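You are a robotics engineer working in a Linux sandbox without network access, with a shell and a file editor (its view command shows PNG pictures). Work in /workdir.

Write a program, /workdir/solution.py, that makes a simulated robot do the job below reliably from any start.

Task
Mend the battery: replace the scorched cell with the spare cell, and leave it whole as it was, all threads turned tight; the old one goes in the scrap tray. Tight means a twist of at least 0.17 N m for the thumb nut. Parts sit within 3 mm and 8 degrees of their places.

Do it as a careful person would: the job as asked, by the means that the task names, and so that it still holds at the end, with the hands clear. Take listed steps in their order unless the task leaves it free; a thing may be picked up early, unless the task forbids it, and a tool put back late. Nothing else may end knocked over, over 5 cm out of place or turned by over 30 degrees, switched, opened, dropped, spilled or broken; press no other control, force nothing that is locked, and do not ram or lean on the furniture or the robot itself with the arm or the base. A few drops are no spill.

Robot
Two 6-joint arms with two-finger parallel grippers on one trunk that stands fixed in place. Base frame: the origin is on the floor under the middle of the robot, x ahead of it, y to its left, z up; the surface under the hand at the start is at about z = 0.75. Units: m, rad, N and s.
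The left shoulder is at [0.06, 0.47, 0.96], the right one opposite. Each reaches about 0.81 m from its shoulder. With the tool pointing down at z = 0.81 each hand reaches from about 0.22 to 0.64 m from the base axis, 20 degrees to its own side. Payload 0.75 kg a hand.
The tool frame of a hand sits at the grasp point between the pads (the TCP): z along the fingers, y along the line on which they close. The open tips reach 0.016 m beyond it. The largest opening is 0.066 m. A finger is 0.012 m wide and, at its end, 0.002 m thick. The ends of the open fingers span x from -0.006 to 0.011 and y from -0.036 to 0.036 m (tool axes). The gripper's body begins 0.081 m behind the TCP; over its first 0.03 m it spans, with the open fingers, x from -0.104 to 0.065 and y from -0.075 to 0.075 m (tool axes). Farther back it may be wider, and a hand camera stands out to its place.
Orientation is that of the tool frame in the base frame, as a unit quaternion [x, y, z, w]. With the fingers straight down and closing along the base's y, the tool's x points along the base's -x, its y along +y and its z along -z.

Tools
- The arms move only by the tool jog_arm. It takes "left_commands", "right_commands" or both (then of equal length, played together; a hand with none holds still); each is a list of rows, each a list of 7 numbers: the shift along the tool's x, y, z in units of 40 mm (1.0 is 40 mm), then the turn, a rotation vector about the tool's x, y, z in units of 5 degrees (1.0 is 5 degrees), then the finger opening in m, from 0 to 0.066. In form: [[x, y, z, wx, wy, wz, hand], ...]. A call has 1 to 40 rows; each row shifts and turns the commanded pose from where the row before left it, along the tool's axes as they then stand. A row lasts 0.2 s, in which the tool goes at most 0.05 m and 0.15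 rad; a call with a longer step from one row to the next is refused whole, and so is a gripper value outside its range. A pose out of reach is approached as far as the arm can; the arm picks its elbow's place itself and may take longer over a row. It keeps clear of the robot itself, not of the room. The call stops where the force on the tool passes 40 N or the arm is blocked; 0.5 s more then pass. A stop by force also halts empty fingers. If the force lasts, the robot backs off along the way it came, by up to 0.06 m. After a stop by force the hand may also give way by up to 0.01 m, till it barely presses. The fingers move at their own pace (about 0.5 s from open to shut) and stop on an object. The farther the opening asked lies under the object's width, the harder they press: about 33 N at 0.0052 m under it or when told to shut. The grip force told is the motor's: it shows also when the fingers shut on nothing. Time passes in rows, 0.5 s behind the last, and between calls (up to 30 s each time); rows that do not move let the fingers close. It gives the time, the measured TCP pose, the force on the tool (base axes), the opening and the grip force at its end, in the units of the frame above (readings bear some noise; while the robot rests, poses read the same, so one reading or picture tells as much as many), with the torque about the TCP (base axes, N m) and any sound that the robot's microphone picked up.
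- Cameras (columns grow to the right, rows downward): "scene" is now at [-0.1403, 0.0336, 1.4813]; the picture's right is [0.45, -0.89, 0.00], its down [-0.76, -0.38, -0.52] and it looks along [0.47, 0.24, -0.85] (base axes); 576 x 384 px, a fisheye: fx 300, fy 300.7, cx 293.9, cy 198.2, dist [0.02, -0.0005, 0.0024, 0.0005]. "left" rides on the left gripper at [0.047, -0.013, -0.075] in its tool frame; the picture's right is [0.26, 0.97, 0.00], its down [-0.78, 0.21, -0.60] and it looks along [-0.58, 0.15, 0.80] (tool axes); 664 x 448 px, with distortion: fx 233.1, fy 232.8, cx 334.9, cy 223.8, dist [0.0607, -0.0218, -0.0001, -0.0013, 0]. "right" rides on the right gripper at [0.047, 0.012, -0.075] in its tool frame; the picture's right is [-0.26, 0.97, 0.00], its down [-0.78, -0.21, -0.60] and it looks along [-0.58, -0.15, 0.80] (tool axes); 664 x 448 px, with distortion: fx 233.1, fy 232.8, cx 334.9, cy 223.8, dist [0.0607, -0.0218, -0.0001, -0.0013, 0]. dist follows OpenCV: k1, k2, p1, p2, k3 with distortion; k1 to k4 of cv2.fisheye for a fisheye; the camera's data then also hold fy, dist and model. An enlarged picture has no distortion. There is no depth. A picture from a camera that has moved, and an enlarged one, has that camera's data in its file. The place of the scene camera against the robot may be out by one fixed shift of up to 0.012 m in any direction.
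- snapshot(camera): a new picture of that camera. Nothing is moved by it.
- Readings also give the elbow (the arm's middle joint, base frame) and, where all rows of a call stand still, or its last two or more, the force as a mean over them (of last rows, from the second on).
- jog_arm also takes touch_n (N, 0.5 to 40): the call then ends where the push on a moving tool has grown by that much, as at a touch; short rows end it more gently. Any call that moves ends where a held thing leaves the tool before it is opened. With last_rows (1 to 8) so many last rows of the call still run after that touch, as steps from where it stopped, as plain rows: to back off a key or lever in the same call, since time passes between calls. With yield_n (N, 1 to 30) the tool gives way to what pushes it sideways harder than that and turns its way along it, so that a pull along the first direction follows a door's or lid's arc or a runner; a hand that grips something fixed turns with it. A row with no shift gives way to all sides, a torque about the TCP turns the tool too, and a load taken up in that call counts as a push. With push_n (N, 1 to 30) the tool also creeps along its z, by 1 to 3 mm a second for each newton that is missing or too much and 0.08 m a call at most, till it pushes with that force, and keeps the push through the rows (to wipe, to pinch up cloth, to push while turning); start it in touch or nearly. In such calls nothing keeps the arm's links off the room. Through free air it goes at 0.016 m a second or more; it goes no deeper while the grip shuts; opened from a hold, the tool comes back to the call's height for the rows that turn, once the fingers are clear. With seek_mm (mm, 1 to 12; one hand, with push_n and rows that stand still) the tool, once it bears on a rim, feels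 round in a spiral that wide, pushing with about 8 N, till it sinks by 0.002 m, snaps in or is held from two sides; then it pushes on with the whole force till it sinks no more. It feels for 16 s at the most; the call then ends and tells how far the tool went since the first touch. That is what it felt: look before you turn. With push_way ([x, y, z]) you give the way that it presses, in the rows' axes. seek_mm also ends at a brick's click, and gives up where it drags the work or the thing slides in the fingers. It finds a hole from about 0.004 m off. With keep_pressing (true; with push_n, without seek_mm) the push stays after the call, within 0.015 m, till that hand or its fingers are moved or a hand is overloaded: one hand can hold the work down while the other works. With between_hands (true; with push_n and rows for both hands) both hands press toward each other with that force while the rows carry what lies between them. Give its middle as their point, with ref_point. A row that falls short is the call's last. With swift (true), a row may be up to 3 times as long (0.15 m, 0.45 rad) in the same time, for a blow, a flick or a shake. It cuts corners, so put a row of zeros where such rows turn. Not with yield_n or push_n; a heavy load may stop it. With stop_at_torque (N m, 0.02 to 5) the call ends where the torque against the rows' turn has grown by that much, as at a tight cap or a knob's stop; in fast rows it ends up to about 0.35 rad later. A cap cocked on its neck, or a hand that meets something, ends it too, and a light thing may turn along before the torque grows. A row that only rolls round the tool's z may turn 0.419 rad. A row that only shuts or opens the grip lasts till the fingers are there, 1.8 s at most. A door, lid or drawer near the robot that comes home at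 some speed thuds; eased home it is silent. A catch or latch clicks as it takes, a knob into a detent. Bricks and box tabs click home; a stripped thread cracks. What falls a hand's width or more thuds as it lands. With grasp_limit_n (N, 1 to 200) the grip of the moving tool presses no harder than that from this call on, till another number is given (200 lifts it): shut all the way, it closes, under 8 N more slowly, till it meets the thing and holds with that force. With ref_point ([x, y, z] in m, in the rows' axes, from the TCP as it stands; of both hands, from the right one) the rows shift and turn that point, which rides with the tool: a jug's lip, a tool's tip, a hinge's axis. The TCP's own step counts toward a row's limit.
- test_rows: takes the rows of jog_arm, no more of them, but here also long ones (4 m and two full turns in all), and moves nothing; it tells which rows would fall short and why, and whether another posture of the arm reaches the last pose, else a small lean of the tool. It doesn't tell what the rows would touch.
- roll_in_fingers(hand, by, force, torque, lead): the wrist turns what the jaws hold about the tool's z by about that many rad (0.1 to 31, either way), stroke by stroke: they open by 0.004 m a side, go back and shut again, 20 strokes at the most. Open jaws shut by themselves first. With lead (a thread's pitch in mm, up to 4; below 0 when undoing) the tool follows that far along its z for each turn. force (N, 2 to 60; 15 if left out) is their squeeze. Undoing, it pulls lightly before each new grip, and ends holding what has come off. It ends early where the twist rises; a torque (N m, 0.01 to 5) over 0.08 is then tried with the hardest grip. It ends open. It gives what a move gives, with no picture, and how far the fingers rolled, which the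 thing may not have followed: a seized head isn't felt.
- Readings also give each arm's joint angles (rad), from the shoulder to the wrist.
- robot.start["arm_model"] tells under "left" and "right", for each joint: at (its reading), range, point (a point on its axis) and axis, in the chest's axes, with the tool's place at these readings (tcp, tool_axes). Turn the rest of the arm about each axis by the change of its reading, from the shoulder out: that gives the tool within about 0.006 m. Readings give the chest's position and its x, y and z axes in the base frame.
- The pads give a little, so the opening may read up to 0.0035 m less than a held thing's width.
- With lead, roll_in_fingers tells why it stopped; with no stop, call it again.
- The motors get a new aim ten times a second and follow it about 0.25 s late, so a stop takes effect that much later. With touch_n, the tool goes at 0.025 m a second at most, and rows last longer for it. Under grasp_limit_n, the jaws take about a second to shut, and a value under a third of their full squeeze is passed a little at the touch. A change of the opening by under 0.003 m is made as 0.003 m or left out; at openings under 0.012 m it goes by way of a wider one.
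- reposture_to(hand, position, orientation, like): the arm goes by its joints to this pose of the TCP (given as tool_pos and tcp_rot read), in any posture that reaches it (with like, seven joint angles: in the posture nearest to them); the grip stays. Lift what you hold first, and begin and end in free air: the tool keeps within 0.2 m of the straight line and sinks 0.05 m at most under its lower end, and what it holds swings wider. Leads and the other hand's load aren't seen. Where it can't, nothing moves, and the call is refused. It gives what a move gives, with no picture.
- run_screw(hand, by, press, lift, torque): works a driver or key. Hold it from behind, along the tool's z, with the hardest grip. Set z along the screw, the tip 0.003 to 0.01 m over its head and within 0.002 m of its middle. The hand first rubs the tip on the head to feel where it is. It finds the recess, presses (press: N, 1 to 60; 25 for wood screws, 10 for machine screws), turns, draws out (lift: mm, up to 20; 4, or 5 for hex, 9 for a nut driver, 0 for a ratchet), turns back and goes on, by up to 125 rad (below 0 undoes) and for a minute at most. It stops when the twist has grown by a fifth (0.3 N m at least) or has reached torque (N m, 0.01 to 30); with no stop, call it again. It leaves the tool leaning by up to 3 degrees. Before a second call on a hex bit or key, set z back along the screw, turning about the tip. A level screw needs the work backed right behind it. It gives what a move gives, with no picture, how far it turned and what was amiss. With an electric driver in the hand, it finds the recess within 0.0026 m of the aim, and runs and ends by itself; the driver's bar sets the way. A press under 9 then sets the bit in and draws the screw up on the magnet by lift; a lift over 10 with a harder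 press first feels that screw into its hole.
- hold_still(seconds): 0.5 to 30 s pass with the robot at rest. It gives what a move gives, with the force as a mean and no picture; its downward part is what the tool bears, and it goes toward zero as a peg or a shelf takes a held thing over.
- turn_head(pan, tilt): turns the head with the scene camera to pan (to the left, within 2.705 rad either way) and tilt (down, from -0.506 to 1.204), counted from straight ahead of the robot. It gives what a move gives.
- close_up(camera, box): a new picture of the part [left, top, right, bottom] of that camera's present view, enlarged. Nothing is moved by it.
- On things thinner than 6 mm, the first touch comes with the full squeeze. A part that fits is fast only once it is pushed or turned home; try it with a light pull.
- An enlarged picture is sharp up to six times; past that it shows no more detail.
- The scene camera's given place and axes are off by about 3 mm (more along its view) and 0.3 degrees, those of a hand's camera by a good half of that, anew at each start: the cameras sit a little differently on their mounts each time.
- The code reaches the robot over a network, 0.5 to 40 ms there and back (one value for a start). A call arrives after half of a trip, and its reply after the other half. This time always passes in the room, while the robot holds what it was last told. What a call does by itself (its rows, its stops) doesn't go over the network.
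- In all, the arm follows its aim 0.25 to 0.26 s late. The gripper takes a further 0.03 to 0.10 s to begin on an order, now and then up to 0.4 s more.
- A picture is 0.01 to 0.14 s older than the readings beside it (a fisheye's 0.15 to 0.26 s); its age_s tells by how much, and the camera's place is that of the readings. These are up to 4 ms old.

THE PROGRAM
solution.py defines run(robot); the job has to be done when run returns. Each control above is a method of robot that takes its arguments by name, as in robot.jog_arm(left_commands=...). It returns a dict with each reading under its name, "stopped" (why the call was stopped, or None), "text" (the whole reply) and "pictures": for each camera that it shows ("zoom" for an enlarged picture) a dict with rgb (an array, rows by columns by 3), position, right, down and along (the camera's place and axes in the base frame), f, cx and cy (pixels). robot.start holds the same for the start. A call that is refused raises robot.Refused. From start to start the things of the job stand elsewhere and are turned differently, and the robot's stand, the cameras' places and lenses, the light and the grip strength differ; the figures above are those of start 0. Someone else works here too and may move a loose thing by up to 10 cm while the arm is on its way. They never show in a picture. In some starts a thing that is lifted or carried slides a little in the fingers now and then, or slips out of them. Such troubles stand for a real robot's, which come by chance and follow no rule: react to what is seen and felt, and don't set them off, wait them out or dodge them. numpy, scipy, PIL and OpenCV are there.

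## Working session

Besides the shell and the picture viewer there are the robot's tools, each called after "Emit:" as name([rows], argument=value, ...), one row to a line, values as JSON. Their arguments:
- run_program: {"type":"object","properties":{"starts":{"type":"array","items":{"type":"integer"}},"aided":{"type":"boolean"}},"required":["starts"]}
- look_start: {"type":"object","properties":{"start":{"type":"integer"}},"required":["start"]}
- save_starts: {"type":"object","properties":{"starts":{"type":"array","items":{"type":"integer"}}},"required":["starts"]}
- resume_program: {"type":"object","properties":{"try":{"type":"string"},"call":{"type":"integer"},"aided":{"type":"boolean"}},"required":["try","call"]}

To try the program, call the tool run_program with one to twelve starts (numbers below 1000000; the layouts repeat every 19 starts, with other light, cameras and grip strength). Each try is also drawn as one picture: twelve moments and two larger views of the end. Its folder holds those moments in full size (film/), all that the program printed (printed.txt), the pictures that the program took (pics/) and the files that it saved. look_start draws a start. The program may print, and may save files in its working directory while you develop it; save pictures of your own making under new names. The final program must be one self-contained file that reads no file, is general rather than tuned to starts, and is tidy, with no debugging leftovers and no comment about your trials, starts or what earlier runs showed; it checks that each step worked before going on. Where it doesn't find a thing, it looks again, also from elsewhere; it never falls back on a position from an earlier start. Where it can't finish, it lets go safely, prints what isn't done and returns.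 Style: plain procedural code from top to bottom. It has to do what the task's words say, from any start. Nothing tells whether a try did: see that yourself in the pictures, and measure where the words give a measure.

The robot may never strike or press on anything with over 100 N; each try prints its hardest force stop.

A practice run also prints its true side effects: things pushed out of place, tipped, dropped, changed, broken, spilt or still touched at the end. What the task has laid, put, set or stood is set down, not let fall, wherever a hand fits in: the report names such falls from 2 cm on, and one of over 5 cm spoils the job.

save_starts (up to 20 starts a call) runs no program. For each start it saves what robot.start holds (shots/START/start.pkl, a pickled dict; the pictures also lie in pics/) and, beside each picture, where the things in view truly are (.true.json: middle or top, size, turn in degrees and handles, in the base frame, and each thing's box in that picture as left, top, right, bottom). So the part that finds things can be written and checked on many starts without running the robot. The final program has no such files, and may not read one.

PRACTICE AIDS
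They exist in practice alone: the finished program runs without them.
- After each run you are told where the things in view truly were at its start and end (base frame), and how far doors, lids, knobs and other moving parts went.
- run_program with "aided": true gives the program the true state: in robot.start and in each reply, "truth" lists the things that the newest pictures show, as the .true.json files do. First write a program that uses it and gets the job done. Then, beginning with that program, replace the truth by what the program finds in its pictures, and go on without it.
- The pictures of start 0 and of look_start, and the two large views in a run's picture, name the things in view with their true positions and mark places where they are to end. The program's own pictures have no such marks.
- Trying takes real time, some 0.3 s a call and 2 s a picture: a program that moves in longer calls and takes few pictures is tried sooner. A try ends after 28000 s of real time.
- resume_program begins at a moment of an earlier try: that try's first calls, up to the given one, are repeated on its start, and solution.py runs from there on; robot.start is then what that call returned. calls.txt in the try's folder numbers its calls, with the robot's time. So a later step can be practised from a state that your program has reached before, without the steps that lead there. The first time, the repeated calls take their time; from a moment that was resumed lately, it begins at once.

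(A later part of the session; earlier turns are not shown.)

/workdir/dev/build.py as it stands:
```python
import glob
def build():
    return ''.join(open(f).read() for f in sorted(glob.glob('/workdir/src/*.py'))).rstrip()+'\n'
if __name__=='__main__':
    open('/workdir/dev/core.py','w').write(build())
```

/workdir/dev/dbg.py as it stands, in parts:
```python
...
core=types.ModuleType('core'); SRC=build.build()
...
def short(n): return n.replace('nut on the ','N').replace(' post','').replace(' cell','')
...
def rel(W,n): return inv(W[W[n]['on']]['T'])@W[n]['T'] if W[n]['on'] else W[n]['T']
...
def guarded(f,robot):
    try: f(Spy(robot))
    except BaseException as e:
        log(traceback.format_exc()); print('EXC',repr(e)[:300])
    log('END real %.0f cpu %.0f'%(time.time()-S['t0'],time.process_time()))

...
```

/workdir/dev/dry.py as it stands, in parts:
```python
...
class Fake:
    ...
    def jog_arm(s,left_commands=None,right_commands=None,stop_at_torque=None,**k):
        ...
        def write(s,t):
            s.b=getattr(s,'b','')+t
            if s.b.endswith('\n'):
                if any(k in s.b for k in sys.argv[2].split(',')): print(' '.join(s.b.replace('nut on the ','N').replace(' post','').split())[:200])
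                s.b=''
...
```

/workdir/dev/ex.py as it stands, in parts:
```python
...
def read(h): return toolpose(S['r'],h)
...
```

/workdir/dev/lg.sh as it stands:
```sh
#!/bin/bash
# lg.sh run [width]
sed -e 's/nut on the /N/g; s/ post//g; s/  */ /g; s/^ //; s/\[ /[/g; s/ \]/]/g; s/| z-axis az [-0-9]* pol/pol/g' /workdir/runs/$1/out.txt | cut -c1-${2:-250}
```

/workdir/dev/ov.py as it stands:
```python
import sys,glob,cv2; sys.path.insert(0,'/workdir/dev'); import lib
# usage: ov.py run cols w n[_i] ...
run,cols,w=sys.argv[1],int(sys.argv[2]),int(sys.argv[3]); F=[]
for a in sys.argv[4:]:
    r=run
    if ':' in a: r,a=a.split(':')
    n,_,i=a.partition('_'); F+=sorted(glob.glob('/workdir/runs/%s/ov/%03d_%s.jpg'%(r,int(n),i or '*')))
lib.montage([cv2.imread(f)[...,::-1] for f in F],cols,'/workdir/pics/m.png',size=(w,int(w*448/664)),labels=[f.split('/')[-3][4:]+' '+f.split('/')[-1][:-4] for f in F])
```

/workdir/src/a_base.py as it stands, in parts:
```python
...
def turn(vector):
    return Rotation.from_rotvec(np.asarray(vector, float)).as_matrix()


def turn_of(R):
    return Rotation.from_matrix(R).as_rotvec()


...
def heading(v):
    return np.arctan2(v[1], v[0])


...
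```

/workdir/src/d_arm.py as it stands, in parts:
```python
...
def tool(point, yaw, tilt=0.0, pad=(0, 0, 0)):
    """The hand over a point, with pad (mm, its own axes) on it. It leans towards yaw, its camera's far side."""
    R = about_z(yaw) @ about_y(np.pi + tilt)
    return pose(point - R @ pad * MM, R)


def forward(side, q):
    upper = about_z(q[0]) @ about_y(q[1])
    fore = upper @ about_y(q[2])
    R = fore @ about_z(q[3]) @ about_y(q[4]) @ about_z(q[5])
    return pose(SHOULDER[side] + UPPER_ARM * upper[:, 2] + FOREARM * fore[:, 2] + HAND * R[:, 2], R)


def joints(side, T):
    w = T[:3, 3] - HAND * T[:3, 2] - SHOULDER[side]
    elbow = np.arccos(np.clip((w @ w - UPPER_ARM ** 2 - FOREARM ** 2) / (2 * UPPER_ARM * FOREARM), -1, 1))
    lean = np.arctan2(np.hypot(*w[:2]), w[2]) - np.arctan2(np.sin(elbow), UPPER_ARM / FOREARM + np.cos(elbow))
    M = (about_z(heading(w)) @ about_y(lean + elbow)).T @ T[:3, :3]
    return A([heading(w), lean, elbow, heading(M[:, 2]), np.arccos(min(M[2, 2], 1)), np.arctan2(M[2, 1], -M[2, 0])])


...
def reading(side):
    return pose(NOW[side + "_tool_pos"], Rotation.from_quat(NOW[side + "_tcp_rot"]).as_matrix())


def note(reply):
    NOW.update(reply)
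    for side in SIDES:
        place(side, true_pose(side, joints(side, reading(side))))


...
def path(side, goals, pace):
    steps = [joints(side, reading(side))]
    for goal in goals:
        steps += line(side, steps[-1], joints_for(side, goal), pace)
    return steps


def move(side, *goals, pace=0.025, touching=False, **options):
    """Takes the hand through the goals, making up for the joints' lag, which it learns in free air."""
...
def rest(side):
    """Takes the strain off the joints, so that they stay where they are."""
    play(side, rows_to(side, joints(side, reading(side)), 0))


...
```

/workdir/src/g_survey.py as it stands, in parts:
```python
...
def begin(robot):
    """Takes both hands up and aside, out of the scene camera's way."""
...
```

View /workdir/pics/m.png

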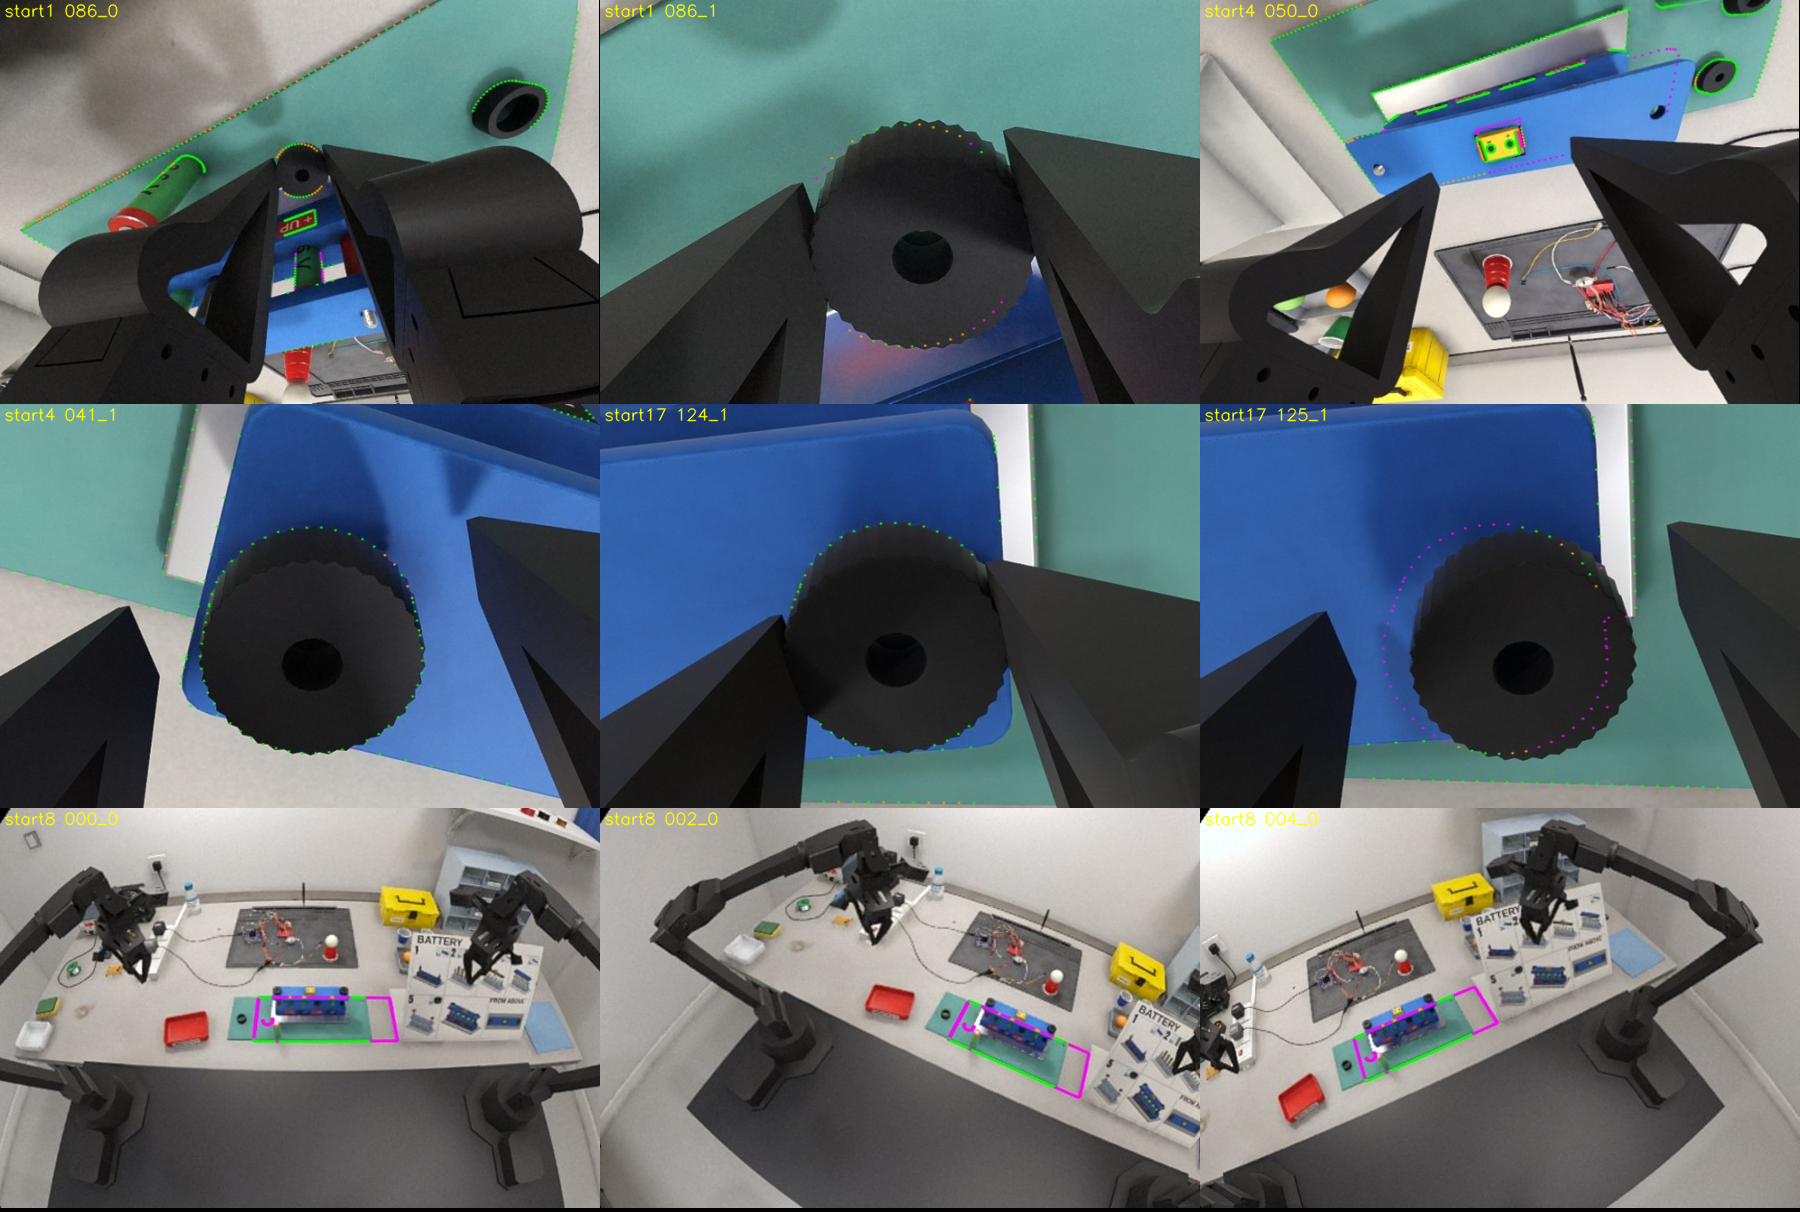

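```bash
cd /workdir; cat > dev/rel.py <<'EOF'
# rel.py run name n0 n1 : pose of a thing relative to the holder / hand at each look
import sys,glob; sys.path.insert(0,'/workdir/dev')
from dbg import *
run,key=sys.argv[1:3]
for n in range(int(sys.argv[3]),int(sys.argv[4])+1):
    try: d=pickle.load(open('/workdir/runs/%s/ov/%03d.pkl'%(run,n),'rb'))
    except: continue
    W=d['world']; name=[m for m in W if short(m)==key][0]; side=d['tag']
    if side not in SIDES: continue
    r=inv(W['holder']['T'])@W[name]['T']; h=inv(W[side]['T'])@W[name]['T']
    print(n,W[name]['on'],'in pack',r[:3,3]/MM,'axis',r[:2,2]/DEG,'yaw %.1f'%(heading(r[:3,0])/DEG),'| in hand',h[:3,3]/MM,h[:2,2]/DEG,'F',A(d['now'][side+'_contact_force']),'pack',W['holder']['T'][:2,3]/MM,'%.1f'%(heading(W['holder']['T'][:3,0])/DEG))
EOF
python dev/rel.py 016_start17 Nblack 118 125;  dev/lg.sh 016_start17 | awk '$1>=548 && $1<=563' | grep move | cut -c1-110; python dev/rel.py 016_start14 Nblack 76 83;  dev/lg.sh 016_start4 300| grep "look#4[4-9]" | sed 's/ right.*|//'
```

```text
118 right in pack [  0.2 -83.6 119.9] axis [0.3 0.4] yaw 58.1 | in hand [ 2.3  0.3 24.3] [-3.3 -2. ] F [2.  2.5 3.5] pack [489.3 -98.7] 5.5
119 right in pack [ -0.1 -83.6 119.3] axis [0.9 0.7] yaw 58.1 | in hand [ 2.1  0.2 24.6] [-2.6 -2.2] F [2.  2.5 3.5] pack [489.2 -98.8] 5.4
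120 right in pack [  1.7 -87.8  99.4] axis [1.6 0.1] yaw 58.6 | in hand [ 2.   0.3 24.3] [-0.6 -2.1] F [-6.1 -4.5 -1. ] pack [489.2 -98.7] 5.5
121 right in pack [ -0.5 -87.5  96.4] axis [1.7 0.3] yaw 58.4 | in hand [ 1.6  0.2 24.4] [ 1.5 -2.3] F [13.8  8.  -0.2] pack [489.5 -99.4] 5.5
122 right in pack [  0.8 -88.7  96.7] axis [0.7 0.3] yaw 58.5 | in hand [ 1.5  0.2 24.7] [ 2.2 -2.4] F [-1.3 -1.4 -1.5] pack [489.7 -99.4] 5.6
123 right in pack [ -1.6 -89.1  97.3] axis [0.6 0.2] yaw 58.4 | in hand [ 1.4  0.2 24.7] [ 2.5 -2.4] F [-7.4 -4.2 -3. ] pack [489.8 -99.4] 5.5
124 right in pack [  2.  -87.6  90.5] axis [ 0.1 -0.1] yaw 57.8 | in hand [ 1.4  0.2 24.7] [ 2.8 -2.3] F [ 0.6 -0.5  9.2] pack [489.7 -99.4] 5.5
125 holder in pack [ -0.1 -88.2  90.6] axis [-0. -0.] yaw -0.0 | in hand [ 1.5 -0.6 19.2] [ 2.6 -2.1] F [-2.7 -1.   2. ] pack [489.6 -99.6] 5.7
548 637.4 move right 1 miss [-1.1 -0.5 -0.8 -0.3 0.2 -0.1] F [-12. -6.5 -0.6] Tz -0.01 gap 23.5 {'pace': 0.01}
549 638.3 move right 1 miss [-0.6 -0.2 -0.5 0.1 0.3 -0.1] F [-1.4 -0.5 -3.5] Tz -0.01 gap 23.5 {'pace': 0.01}
550 639.2 move right 1 miss [0.5 -0.7 -0.1 -0.1 -0.1 -0.1] F [-2.4 -3.5 -3.] Tz -0.01 gap 23.5 {'pace': 0.01}
551 640.1 move right 1 miss [0.9 -0.5 0.2 -0.1 -0.3 0.1] F [-1.3 -1.4 -1.5] Tz 0.04 gap 23.5 {'pace': 0.01}
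554 641.5 move right 1 miss [1.4 0. 1.1 0. -0. -0.2] F [12.9 7.3 -0.8] Tz -0.01 gap 23.5 {'pace': 0.01}
555 642.4 move right 1 miss [0.9 0.1 -0.1 0.3 0. 0.] F [13.6 7. -1.1] Tz 0.07 gap 23.5 {'pace': 0.01}
556 643.3 move right 1 miss [-1.1 0.1 -0.1 -0.2 -0.2 -0.1] F [13.4 6.9 -1.5] Tz 0.01 gap 23.5 {'pace': 0.01}
557 644.2 move right 1 miss [-2. 0.4 -0.6 -0. 0.3 0.1] F [-11.3 -6.6 -0.7] Tz 0.03 gap 23.5 {'pace': 0.01}
558 645.1 move right 1 miss [1. 0.4 -0.1 0.3 -0.2 0.] F [-4.1 -1.6 0.5] Tz 0.03 gap 23.5 {'pace': 0.01}
559 646.0 move right 1 miss [-1.4 -1.2 0.1 -0.2 0.3 0.] F [-7.4 -4.2 -3.] Tz 0.02 gap 23.5 {'pace': 0.01}
562 647.8 move right 1 miss [2.1 0.7 2.3 0. -0.1 -0.4] F [0.6 -0.5 9.2] Tz 0.04 gap 23.5 {'pace': 0.004, 'touc
76 right in pack [  1.2 -87.7 113.9] axis [ 0.4 -0.4] yaw 11.7 | in hand [-0.5 -0.1 21.3] [1.  0.8] F [3.  0.8 5.3] pack [ 401.7 -157.9] -0.2
77 right in pack [  1.2 -87.7 113.8] axis [ 0.4 -0.3] yaw 11.7 | in hand [-0.5 -0.1 21.3] [1.1 0.7] F [3.  0.8 5.3] pack [ 401.7 -157.8] -0.2
78 right in pack [  0.  -87.5  96.8] axis [0.9 0. ] yaw 11.1 | in hand [-0.6  0.  21.1] [2.  0.8] F [ 7.6  5.1 -2.5] pack [ 401.8 -157.8] -0.2
79 right in pack [ -0.8 -87.9  91. ] axis [ 0.7 -0. ] yaw 11.2 | in hand [-1.2  0.  20.8] [2.5 0.9] F [ 2.3 -0.3 14.5] pack [ 402.2 -157.6] -0.2
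80 holder in pack [ -0.5 -87.6  90.3] axis [-0.1  0.1] yaw 0.0 | in hand [ 0.8  0.4 16.3] [2.1 0.6] F [3.  1.5 2.5] pack [ 402.4 -159. ] -0.1
81 holder in pack [ -0.5 -87.6  89.8] axis [-0.1  0.1] yaw 0.0 | in hand [ 0.1 -0.1 21.3] [ 0.2 -0.2] F [ 2.3  1.1 -0.1] pack [ 402.3 -158.9] 0.1
82 holder in pack [ -0.5 -87.7  89.2] axis [-0.1  0. ] yaw 0.0 | in hand [-0.  -0.2 22. ] [ 0.2 -0.1] F [ 0.  -0.2 -0.9] pack [ 402.1 -158.8] 0.1
83 holder in pack [ -0.5 -87.6  88.6] axis [-0.1  0.1] yaw 0.0 | in hand [-0.  -0.  22.5] [ 0.3 -0.2] F [-1.1 -0.6 -1.6] pack [ 402.1 -158.9] 0.2
189 229.7 look#44 mat 242/246 holder 89/91 board 114/122 cover 81/86 Nblack 54/55 spare 60/71
191 239.3 look#45 mat 40/62 holder 164/198 third 0/12 Nblack 30/30
192 239.3 look#46 mat 39/62 holder 163/196 third 0/12 Nblack 31/31
195 240.7 look#47 mat 54/57 holder 109/142 third 0/5 Nblack 50/55
198 242.2 look#48 mat 51/55 holder 85/118 Nblack 52/60
202 245.1 look#49 mat 60/88 holder 239/307 third 0/12 cover 0/13 Nred 18/21 Nblack 115/121 spare 55/93
```

```bash
cd /workdir; python dev/ov.py 016_start4 3 600 45 46_0 47_0 48_0 49_0; ls runs/016_start4/film
```

```text
00_0s.png
01_8s.png
02_34s.png
03_46s.png
04_65s.png
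05_87s.png
06_105s.png
07_135s.png
08_160s.png
09_179s.png
10_211s.png
11_249s.png
```

View /workdir/pics/m.png

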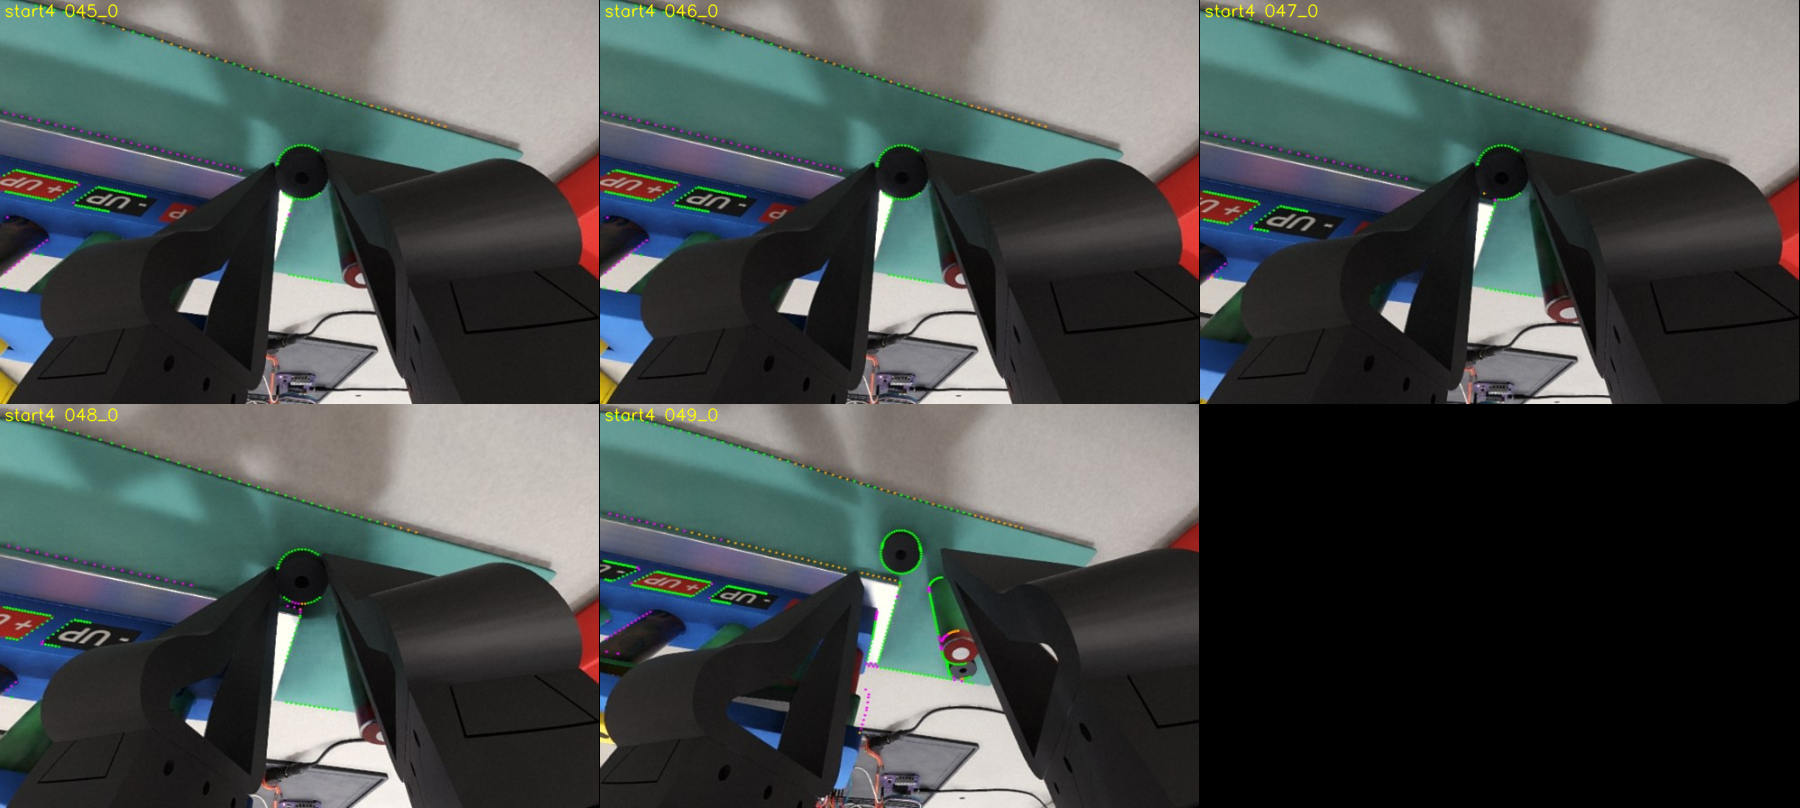

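```bash
cd /workdir; cp solution.py dev/sol_job.py; cat > solution.py <<'EOF'
import sys; sys.path.insert(0,'/workdir/dev')
from dbg import *
import dbg
D=[]
def cmd(side,q,rest=0,tag=''):
    T0,T=ARMS[side]['aim'],forward(side,q); ARMS[side]['aim']=T
    row=np.r_[(T[:3,3]-T0[:3,3])@T0[:3,:3]/0.04,turn_of(T0[:3,:3].T@T[:3,:3])/(5*DEG)]
    rows=[[*map(float,r),0.066] for r in [row]+[np.zeros(6)]*rest]
    core.note(NOW['robot'].jog_arm(**{side+'_commands':rows}))
    D.append(dict(tag=tag,t=NOW['time'],cmd=q.copy(),q=joints(side,reading(side)),jq=A(NOW[side+'_joint angles']),T=reading(side),F=A(NOW[side+'_contact_force'])))
def job(robot):
    core.begin(robot); side='right'
    for P,tag in ((tool(A([0.5,-0.19,0.93]),0),'far'),(tool(A([0.33,-0.2,0.93]),0),'near')):
        core.move(side,P); core.move(side,P); core.rest(side)
        q=joints(side,reading(side)); c=q-core.lag(side,q,0); d=core.lag(side,q,0)-core.lag(side,q,1)
        e=0.1*DEG
        pat=[(0,0)]+[(1,k) for k in (5,5,5,6,7,8,10,10)]+[(0,10),(0,10),(-0.5,10),(-0.5,10),(-0.8,10),(-0.8,10),(-1,10),(-1,10),(-1,9),(-1,8),(-1,7),(-1,5),(-1,0),(-1,0),(0,0),(1,1),(0,1),(1,2),(0,2),(1,4),(0,4),(-1,3),(0,3),(-1,1),(0,1),(1,3),(-1,1),(1,3),(-1,1),(1,11),(-1,1),(1,21),(-1,1)]
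        for w,k in pat: cmd(side,c+w*d+k*e,0,(tag,w,k,c,d))
    pickle.dump(D,open('id.pkl','wb'))
    # commanded pose after a stop by torque / touch
def run(robot): guarded(job,robot)
EOF
```

```text
(no output)
```

Emit:
run_program(starts=[17,1])

```text
start 17: the program ran to its end; ended at 43 s after 46 calls; force stops 0; side effects: none; picture: runs/017_start17/film.png
truly, at the start (base frame, m): spare cell middle [0.39, 0.052, 0.782], turned -13.0 degrees; contact board middle [0.5, -0.11, 0.842], turned -90.0 degrees; pack cover middle [0.5, -0.11, 0.837], turned -90.0 degrees; thumb nut middle [0.5, -0.022, 0.848], turned -90.0 degrees; thumb nut middle [0.5, -0.198, 0.848], turned -90.0 degrees; scrap top [0.476, 0.214, 0.754], turned -79.0 degrees; battery pack leaflet middle [0.484, -0.579, 0.883], turned -91.0 degrees; scrap tray middle [0.476, 0.214, 0.764], turned -79.0 degrees; cleaning cloth middle [0.45, -0.918, 0.753], its own corners [[0.342, -0.827, 0.756], [0.357, -1.025, 0.754], [0.556, -1.009, 0.753], [0.541, -0.81, 0.753]], 100% lying open; repair board middle [0.48, -0.08, 0.76], turned -90.0 degrees; battery pack holder middle [0.5, -0.11, 0.801], turned -90.0 degrees; barrel power plug middle [0.67, 0.047, 0.761], turned -124.0 degrees; motor power cord middle [0.663, 0.242, 0.758]
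truly, at the end (base frame, m): spare cell middle [0.39, 0.052, 0.782], turned -13.0 degrees; contact board middle [0.5, -0.11, 0.842], turned -90.0 degrees; pack cover middle [0.5, -0.11, 0.837], turned -90.0 degrees; thumb nut middle [0.5, -0.022, 0.848], turned -90.0 degrees; thumb nut middle [0.5, -0.198, 0.848], turned -90.0 degrees; scrap top [0.476, 0.214, 0.754], turned -79.0 degrees; battery pack holder middle [0.5, -0.11, 0.801], turned -90.0 degrees; repair board middle [0.48, -0.08, 0.76], turned -90.0 degrees; table tennis ball middle [0.737, -0.18, 0.816], turned -90.0 degrees; small plastic cup middle [0.737, -0.18, 0.774], turned -90.0 degrees; yellow link wire middle [0.731, -0.094, 0.755]; white return wire middle [0.738, -0.072, 0.754]; taped wire joint middle [0.691, -0.004, 0.755], turned -104.0 degrees; barrel power plug middle [0.67, 0.047, 0.761], turned -124.0 degrees; barrel power jack middle [0.696, 0.029, 0.76], turned -124.0 degrees; three-wire connector middle [0.799, -0.148, 0.753], turned -18.0 degrees
EXC Refused('row 1 steps farther than a row can; nothing moved')

start 1: the program ran to its end; ended at 41 s after 46 calls; force stops 0; side effects: none; picture: runs/017_start1/film.png
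truly, at the start (base frame, m): spare cell middle [0.27, -0.058, 0.788], turned -102.0 degrees; contact board middle [0.35, -0.06, 0.842], turned -90.0 degrees; pack cover middle [0.35, -0.06, 0.837], turned -90.0 degrees; thumb nut middle [0.35, 0.028, 0.848], turned -90.0 degrees; thumb nut middle [0.35, -0.148, 0.848], turned -90.0 degrees; scrap top [0.348, 0.28, 0.754], turned -78.0 degrees; scrap tray middle [0.348, 0.28, 0.764], turned -78.0 degrees; repair board middle [0.33, -0.03, 0.76], turned -90.0 degrees; battery pack holder middle [0.35, -0.06, 0.801], turned -90.0 degrees; barrel power plug middle [0.52, 0.097, 0.761], turned -124.0 degrees; barrel power jack middle [0.546, 0.079, 0.76], turned -124.0 degrees; taped wire joint middle [0.541, 0.046, 0.755], turned -104.0 degrees; motor power cord middle [0.513, 0.292, 0.758]; red spare wire middle [0.58, 0.084, 0.759]; orange extension wire middle [0.584, 0.083, 0.76]; brown extension wire middle [0.585, 0.081, 0.76]
truly, at the end (base frame, m): spare cell middle [0.27, -0.058, 0.788], turned -102.0 degrees; contact board middle [0.35, -0.06, 0.842], turned -90.0 degrees; pack cover middle [0.35, -0.06, 0.837], turned -90.0 degrees; thumb nut middle [0.35, 0.028, 0.848], turned -90.0 degrees; thumb nut middle [0.35, -0.148, 0.848], turned -90.0 degrees; scrap top [0.348, 0.28, 0.754], turned -78.0 degrees; table tennis ball middle [0.587, -0.13, 0.816], turned -90.0 degrees; small plastic cup middle [0.587, -0.13, 0.774], turned -90.0 degrees; yellow link wire middle [0.581, -0.044, 0.755]; battery pack holder middle [0.35, -0.06, 0.801], turned -90.0 degrees; white return wire middle [0.588, -0.022, 0.754]; table tennis ball middle [0.565, -0.395, 0.774], turned -90.0 degrees; repair board middle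 [0.33, -0.03, 0.76], turned -90.0 degrees; taped wire joint middle [0.541, 0.046, 0.755], turned -104.0 degrees; stepper motor middle [0.648, 0.005, 0.762], turned -70.0 degrees; ball tray middle [0.56, -0.44, 0.764], turned -90.0 degrees
EXC Refused('row 1 steps farther than a row can; nothing moved')
```

```bash
cd /workdir; python - <<'EOF'
s=open('solution.py').read()
s=s.replace("rows=[[*map(float,r),0.066] for r in [row]+[np.zeros(6)]*rest]","n=int(np.linalg.norm(row[:3])/1.2)+1\n    rr=[np.r_[row[:3]@turn(row[3:]*5*DEG*k/n),row[3:]]/n for k in range(n)]\n    rows=[[*map(float,r),0.066] for r in rr+[np.zeros(6)]*rest]")
s=s.replace("    pickle.dump(D,open('id.pkl','wb'))","        pickle.dump(D,open('id.pkl','wb'))")
open('solution.py','w').write(s)
EOF
```

```text
(no output)
```

Emit:
run_program(starts=[17])

```text
start 17: the program ran to its end; ended at 79 s after 92 calls; force stops 0; side effects: none; picture: runs/018_start17/film.png
truly, at the start (base frame, m): spare cell middle [0.39, 0.052, 0.782], turned -13.0 degrees; contact board middle [0.5, -0.11, 0.842], turned -90.0 degrees; pack cover middle [0.5, -0.11, 0.837], turned -90.0 degrees; thumb nut middle [0.5, -0.022, 0.848], turned -90.0 degrees; thumb nut middle [0.5, -0.198, 0.848], turned -90.0 degrees; scrap top [0.476, 0.214, 0.754], turned -79.0 degrees; battery pack leaflet middle [0.484, -0.579, 0.883], turned -91.0 degrees; scrap tray middle [0.476, 0.214, 0.764], turned -79.0 degrees; cleaning cloth middle [0.45, -0.918, 0.753], its own corners [[0.342, -0.827, 0.756], [0.357, -1.025, 0.754], [0.556, -1.009, 0.753], [0.541, -0.81, 0.753]], 100% lying open; repair board middle [0.48, -0.08, 0.76], turned -90.0 degrees; battery pack holder middle [0.5, -0.11, 0.801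], turned -90.0 degrees; barrel power plug middle [0.67, 0.047, 0.761], turned -124.0 degrees; motor power cord middle [0.663, 0.242, 0.758]
truly, at the end (base frame, m): lithium cell middle [0.5, -0.091, 0.798], turned -90.0 degrees; spare cell middle [0.39, 0.052, 0.782], turned -13.0 degrees; lithium cell middle [0.5, -0.167, 0.798], turned -90.0 degrees; contact board middle [0.5, -0.11, 0.842], turned -90.0 degrees; pack cover middle [0.5, -0.11, 0.837], turned -90.0 degrees; thumb nut middle [0.5, -0.022, 0.848], turned -90.0 degrees; thumb nut middle [0.5, -0.198, 0.848], turned -90.0 degrees; scorched cell middle [0.5, -0.129, 0.798], turned -90.0 degrees; scrap top [0.476, 0.214, 0.754], turned -79.0 degrees; battery pack holder middle [0.5, -0.11, 0.801], turned -90.0 degrees; repair board middle [0.48, -0.08, 0.76], turned -90.0 degrees; battery pack leaflet middle [0.484, -0.579, 0.883], turned -91.0 degrees; scrap tray middle [0.476, 0.214, 0.764], turned -79.0 degrees; table tennis ball middle [0.737, -0.18, 0.816], turned -90.0 degrees; small plastic cup middle [0.737, -0.18, 0.774], turned -90.0 degrees; taped wire joint middle [0.691, -0.004, 0.755], turned -104.0 degrees
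```

```bash
cd /workdir; python - <<'EOF'
import pickle,numpy as np
np.set_printoptions(precision=2,suppress=True,linewidth=200,formatter={'float':lambda v:'%5.2f'%v})
D=pickle.load(open('runs/018_start17/id.pkl','rb')); DEG=np.pi/180
last=None
for d in D:
    tag,w,k,c,dl=d['tag']
    if tag!=last: q0=d['q']; print(tag,'q',q0/DEG,'delta',dl/DEG,'centre-q',(c-q0)/DEG); last=tag
    print('%4.1f %2d'%(w,k),(d['q']-q0)[[0,1,2,4,5]]/DEG)
print(D[3]['T'][:3,3],D[3]['jq'])
EOF
```

```text
far q [32.22 47.18 50.12 -0.06 82.60 32.34] delta [ 0.13  1.26  0.30  0.10  0.17  0.10] centre-q [-0.11 -1.48 -0.00  0.94 -0.49 -0.28]
 0.0  0 [ 0.00  0.00  0.00  0.00  0.00]
 1.0  5 [ 0.39  0.50  0.21  0.35  0.35]
 1.0  5 [ 0.37  0.53  0.31  0.31  0.33]
 1.0  5 [ 0.36  0.60  0.24  0.41  0.30]
 1.0  6 [ 0.51  0.47  0.89  0.18  0.54]
 1.0  7 [ 0.53  0.74  0.82  0.42  0.54]
 1.0  8 [ 0.68  0.97  0.91  0.51  0.81]
 1.0 10 [ 0.76  1.08  1.19  0.60  0.83]
 1.0 10 [ 0.91  1.09  1.29  0.65  0.87]
 0.0 10 [ 0.91  1.10  1.27  0.82  0.89]
 0.0 10 [ 0.91  1.15  1.15  0.89  0.89]
-0.5 10 [ 0.91  1.08  1.19  0.73  1.02]
-0.5 10 [ 0.93  1.00  1.24  0.66  0.93]
-0.8 10 [ 0.89  1.18  0.71  0.95  1.00]
-0.8 10 [ 0.88  1.08  0.78  0.82  0.86]
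-1.0 10 [ 0.90  1.07  0.72  0.89  0.89]
-1.0 10 [ 0.88  0.98  0.81  0.74  0.98]
-1.0  9 [ 0.88  0.84  0.78  0.39  0.87]
-1.0  8 [ 0.82  0.92  0.46  0.63  0.82]
-1.0  7 [ 0.76  0.77  0.56  0.30  0.78]
-1.0  5 [ 0.51  0.74  0.20  0.35  0.55]
-1.0  0 [ 0.01  0.18  0.15 -0.49  0.01]
-1.0  0 [-0.07  0.08  0.23 -0.62 -0.08]
 0.0  0 [-0.10  0.17 -0.14 -0.38 -0.09]
 1.0  1 [ 0.01  0.18  0.37 -0.30  0.12]
 0.0  1 [ 0.08  0.20  0.37 -0.32  0.19]
 1.0  2 [ 0.12  0.33  0.37 -0.03  0.23]
 0.0  2 [ 0.10  0.39  0.29  0.08  0.21]
 1.0  4 [ 0.19  0.36  0.40 -0.08  0.25]
 0.0  4 [ 0.34  0.49  0.25  0.45  0.50]
-1.0  3 [ 0.26  0.35  0.35 -0.12  0.32]
 0.0  3 [ 0.26  0.41  0.21 -0.01  0.36]
-1.0  1 [ 0.24  0.05  0.28 -0.49  0.35]
 0.0  1 [ 0.24  0.06  0.13 -0.03  0.25]
 1.0  3 [ 0.23  0.45  0.19 -0.06  0.29]
-1.0  1 [ 0.21  0.03  0.24 -0.52  0.33]
 1.0  3 [ 0.43  0.24  0.69 -0.33  0.53]
-1.0  1 [ 0.22  0.27  0.63 -0.48  0.22]
 1.0 11 [ 0.90  1.26  0.90  0.39  0.85]
-1.0  1 [ 0.22  0.58 -0.23  0.00  0.21]
 1.0 21 [ 2.10  2.47  1.74  1.50  2.39]
-1.0  1 [ 0.38  0.70 -0.74  0.35  0.27]
near q [44.92 20.28 93.04  0.18 66.84 45.07] delta [ 0.13  1.02  0.30  0.10  0.17  0.10] centre-q [-0.08 -1.24 -0.28  0.99  0.01 -0.57]
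 0.0  0 [ 0.00  0.00  0.00  0.00  0.00]
 1.0  5 [ 0.42  0.39  0.20  0.54  0.28]
 1.0  5 [ 0.45  0.46  0.20  0.63  0.31]
 1.0  5 [ 0.50  0.46  0.20  0.63  0.35]
 1.0  6 [ 0.54  0.53  0.37  0.63  0.63]
 1.0  7 [ 0.68  0.72  0.55  0.66  0.85]
 1.0  8 [ 0.80  0.66  1.02  0.49  0.92]
 1.0 10 [ 1.03  0.80  1.12  0.73  1.07]
 1.0 10 [ 1.01  0.83  1.15  0.76  1.02]
 0.0 10 [ 1.06  0.91  1.10  1.04  1.25]
 0.0 10 [ 1.05  0.89  1.11  1.06  1.24]
-0.5 10 [ 1.03  0.84  0.97  1.09  1.22]
-0.5 10 [ 1.02  0.88  0.93  0.85  1.18]
-0.8 10 [ 1.01  0.88  0.90  0.87  1.17]
-0.8 10 [ 1.00  0.85  0.90  0.90  1.16]
-1.0 10 [ 1.06  0.82  0.86  0.90  1.26]
-1.0 10 [ 1.01  0.78  0.84  0.86  1.17]
-1.0  9 [ 1.03  0.76  0.83  0.83  0.84]
-1.0  8 [ 1.04  0.76  0.55  0.87  0.77]
-1.0  7 [ 0.86  0.76  0.52  0.82  0.63]
-1.0  5 [ 0.60  0.42  0.48  0.55  0.39]
-1.0  0 [ 0.14 -0.02  0.15  0.11  0.29]
-1.0  0 [ 0.14 -0.12  0.14 -0.02  0.32]
 0.0  0 [ 0.14 -0.11  0.09 -0.22  0.17]
 1.0  1 [ 0.11  0.08  0.04  0.04  0.15]
 0.0  1 [ 0.20  0.06  0.06  0.20  0.31]
 1.0  2 [ 0.40  0.02  0.10  0.28  0.48]
 0.0  2 [ 0.46  0.09  0.02  0.45  0.53]
 1.0  4 [ 0.40  0.19  0.33  0.45  0.37]
 0.0  4 [ 0.33  0.22  0.48  0.35  0.38]
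-1.0  3 [ 0.44  0.18  0.38  0.41  0.60]
 0.0  3 [ 0.45  0.16  0.35  0.14  0.49]
-1.0  1 [ 0.32  0.07  0.30  0.12  0.39]
 0.0  1 [ 0.30  0.01  0.22  0.18  0.22]
 1.0  3 [ 0.32  0.11  0.42  0.04  0.51]
-1.0  1 [ 0.22  0.14  0.16  0.02 -0.01]
 1.0  3 [ 0.27  0.55  0.09  0.08  0.46]
-1.0  1 [ 0.27  0.67 -0.28  0.18  0.08]
 1.0 11 [ 1.20  1.15  0.46  1.28  1.16]
-1.0  1 [ 0.20  0.13  0.01  0.18  0.09]
 1.0 21 [ 2.12  2.09  1.71  1.97  2.17]
-1.0  1 [ 0.17  0.02  0.31  0.24  0.25]
[ 0.50 -0.19  0.92] [ 0.57  0.64  0.00  1.07  0.01  1.45  0.57]
```

```bash
cd /workdir; python - <<'EOF'
import pickle,numpy as np
np.set_printoptions(precision=2,suppress=True,linewidth=200,formatter={'float':lambda v:'%5.2f'%v})
D=pickle.load(open('runs/018_start17/id.pkl','rb')); DEG=np.pi/180
d0=D[0]
print(repr(list(D[3]['jq'])),repr(list(D[3]['T'][:3,3])))
for d in D[:44]:
    tag,w,k,c,dl=d['tag']
    print('%4.1f %2d'%(w,k),(d['q']-d0['q'])/DEG,(d['jq']-d0['jq'])[[0,1,3,4,5,6]]/DEG,(d['T']-d0['T'])[:3,3]*1e3)
EOF
```

```text
[np.float64(0.569), np.float64(0.637), np.float64(0.0), np.float64(1.075), np.float64(0.005), np.float64(1.449), np.float64(0.569)] [np.float64(0.4972), np.float64(-0.1893), np.float64(0.9234)]
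 0.0  0 [ 0.00  0.00  0.00  0.00  0.00  0.00] [ 0.00  0.00  0.00  0.00  0.00  0.00] [ 0.00  0.00  0.00]
 1.0  5 [ 0.39  0.50  0.21  0.27  0.35  0.35] [ 0.40  0.29  0.40  0.17  0.23  0.40] [-4.40  2.50 -5.60]
 1.0  5 [ 0.37  0.53  0.31  0.33  0.31  0.33] [ 0.40  0.40  0.40  0.29  0.23  0.40] [-4.70  2.40 -6.40]
 1.0  5 [ 0.36  0.60  0.24  0.39  0.41  0.30] [ 0.40  0.40  0.40  0.29  0.23  0.40] [-4.80  2.40 -6.70]
 1.0  6 [ 0.51  0.47  0.89  0.58  0.18  0.54] [ 0.52  0.40  0.80  0.52  0.23  0.57] [-7.50  3.10 -8.80]
 1.0  7 [ 0.53  0.74  0.82  0.74  0.42  0.54] [ 0.57  0.63  0.92  0.69  0.29  0.57] [-8.50  3.30 -10.90]
 1.0  8 [ 0.68  0.97  0.91  0.74  0.51  0.81] [ 0.69  0.92  0.92  0.69  0.52  0.80] [-10.00  4.00 -13.40]
 1.0 10 [ 0.76  1.08  1.19  1.06  0.60  0.83] [ 0.80  0.92  1.43  0.97  0.40  0.92] [-12.30  4.60 -15.80]
 1.0 10 [ 0.91  1.09  1.29  1.03  0.65  0.87] [ 0.92  1.03  1.43  0.97  0.52  1.09] [-13.50  5.30 -16.30]
 0.0 10 [ 0.91  1.10  1.27  1.00  0.82  0.89] [ 0.92  1.03  1.32  0.97  0.69  1.09] [-13.90  5.00 -16.30]
 0.0 10 [ 0.91  1.15  1.15  1.00  0.89  0.89] [ 0.92  1.03  1.32  0.97  0.69  0.97] [-13.70  5.10 -16.10]
-0.5 10 [ 0.91  1.08  1.19  0.87  0.73  1.02] [ 0.92  1.03  1.20  0.80  0.63  0.97] [-13.10  5.00 -15.70]
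-0.5 10 [ 0.93  1.00  1.24  0.81  0.66  0.93] [ 0.92  1.03  1.20  0.80  0.63  0.97] [-13.00  5.00 -15.30]
-0.8 10 [ 0.89  1.18  0.71  0.91  0.95  1.00] [ 0.92  1.03  1.03  0.92  0.63  0.97] [-12.00  5.60 -14.20]
-0.8 10 [ 0.88  1.08  0.78  0.94  0.82  0.86] [ 0.92  0.92  0.92  0.92  0.63  0.97] [-11.80  5.70 -13.70]
-1.0 10 [ 0.90  1.07  0.72  0.94  0.89  0.89] [ 0.92  0.92  0.92  0.92  0.69  0.97] [-11.90  5.90 -13.30]
-1.0 10 [ 0.88  0.98  0.81  0.97  0.74  0.98] [ 0.92  0.92  0.80  0.92  0.69  0.97] [-11.70  6.00 -12.90]
-1.0  9 [ 0.88  0.84  0.78  0.91  0.39  0.87] [ 0.92  0.69  0.80  0.92  0.29  0.97] [-10.40  6.60 -11.60]
-1.0  8 [ 0.82  0.92  0.46  0.91  0.63  0.82] [ 0.80  0.69  0.69  0.92  0.29  0.92] [-9.70  6.40 -10.70]
-1.0  7 [ 0.76  0.77  0.56  0.65  0.30  0.78] [ 0.80  0.63  0.69  0.52  0.23  0.92] [-8.20  5.60 -9.80]
-1.0  5 [ 0.51  0.74  0.20  0.56  0.35  0.55] [ 0.52  0.63  0.29  0.52  0.23  0.57] [-5.60  4.20 -7.70]
-1.0  0 [ 0.01  0.18  0.15  0.04 -0.49  0.01] [ 0.00  0.11  0.23  0.00 -0.57  0.11] [ 0.70  0.70 -2.40]
-1.0  0 [-0.07  0.08  0.23  0.07 -0.62 -0.08] [ 0.00  0.11  0.23  0.00 -0.57  0.00] [ 1.20  0.30 -1.90]
 0.0  0 [-0.10  0.17 -0.14 -0.09 -0.38 -0.09] [ 0.00  0.00  0.00 -0.17 -0.52  0.11] [ 2.20 -0.10 -0.80]
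 1.0  1 [ 0.01  0.18  0.37  0.03 -0.30  0.12] [ 0.00  0.11  0.40  0.00 -0.40  0.11] [-0.60 -0.20 -3.60]
 0.0  1 [ 0.08  0.20  0.37  0.03 -0.32  0.19] [ 0.11  0.11  0.40  0.00 -0.52  0.17] [-0.90  0.40 -3.80]
 1.0  2 [ 0.12  0.33  0.37  0.02 -0.03  0.23] [ 0.11  0.23  0.40  0.11 -0.11  0.29] [-2.00  0.10 -4.90]
 0.0  2 [ 0.10  0.39  0.29  0.08  0.08  0.21] [ 0.11  0.23  0.40  0.11 -0.11  0.29] [-2.10  0.10 -5.10]
 1.0  4 [ 0.19  0.36  0.40  0.43 -0.08  0.25] [ 0.17  0.29  0.52  0.40 -0.11  0.40] [-3.10  1.90 -5.30]
 0.0  4 [ 0.34  0.49  0.25  0.49  0.45  0.50] [ 0.40  0.29  0.40  0.40  0.29  0.57] [-5.00  2.50 -5.70]
-1.0  3 [ 0.26  0.35  0.35  0.37 -0.12  0.32] [ 0.29  0.29  0.29  0.29 -0.17  0.40] [-3.00  2.40 -5.00]
 0.0  3 [ 0.26  0.41  0.21  0.12 -0.01  0.36] [ 0.29  0.29  0.29  0.11 -0.17  0.40] [-2.40  1.80 -4.80]
-1.0  1 [ 0.24  0.05  0.28  0.03 -0.49  0.35] [ 0.17  0.00  0.29  0.00 -0.52  0.40] [-0.80  2.20 -1.90]
 0.0  1 [ 0.24  0.06  0.13 -0.04 -0.03  0.25] [ 0.17 -0.11  0.23 -0.11 -0.17  0.29] [-1.50  1.50 -1.20]
 1.0  3 [ 0.23  0.45  0.19  0.37 -0.06  0.29] [ 0.17  0.40  0.23  0.40 -0.11  0.29] [-2.50  2.40 -5.10]
-1.0  1 [ 0.21  0.03  0.24 -0.03 -0.52  0.33] [ 0.17  0.00  0.29 -0.11 -0.52  0.40] [-0.30  2.00 -1.50]
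 1.0  3 [ 0.43  0.24  0.69  0.12 -0.33  0.53] [ 0.40  0.11  0.92  0.11 -0.52  0.52] [-3.90  2.60 -5.80]
-1.0  1 [ 0.22  0.27  0.63 -0.01 -0.48  0.22] [ 0.17  0.11  0.80 -0.11 -0.69  0.40] [-2.00  1.10 -5.70]
 1.0 11 [ 0.90  1.26  0.90  1.13  0.39  0.85] [ 0.92  1.20  1.03  0.97  0.29  0.92] [-11.60  6.90 -16.00]
-1.0  1 [ 0.22  0.58 -0.23  0.09  0.00  0.21] [ 0.17  0.52 -0.17  0.11  0.00  0.29] [-0.70  2.30 -4.10]
 1.0 21 [ 2.10  2.47  1.74  1.85  1.50  2.39] [ 2.12  2.29  1.83  1.78  1.43  2.52] [-26.20 13.00 -30.50]
-1.0  1 [ 0.38  0.70 -0.74 -0.07  0.35  0.27] [ 0.40  0.63 -0.69 -0.11  0.29  0.40] [-0.50  3.50 -2.60]
 0.0  0 [12.70 -26.90 42.92  0.24 -15.76 12.73] [12.78 -27.10 43.09  0.11 -15.87 12.78] [-172.60 -8.90 -1.60]
 1.0  5 [13.12 -26.51 43.12  0.60 -15.22 13.01] [13.18 -26.59 43.20  0.52 -15.30 13.12] [-177.70 -8.40 -5.10]
```

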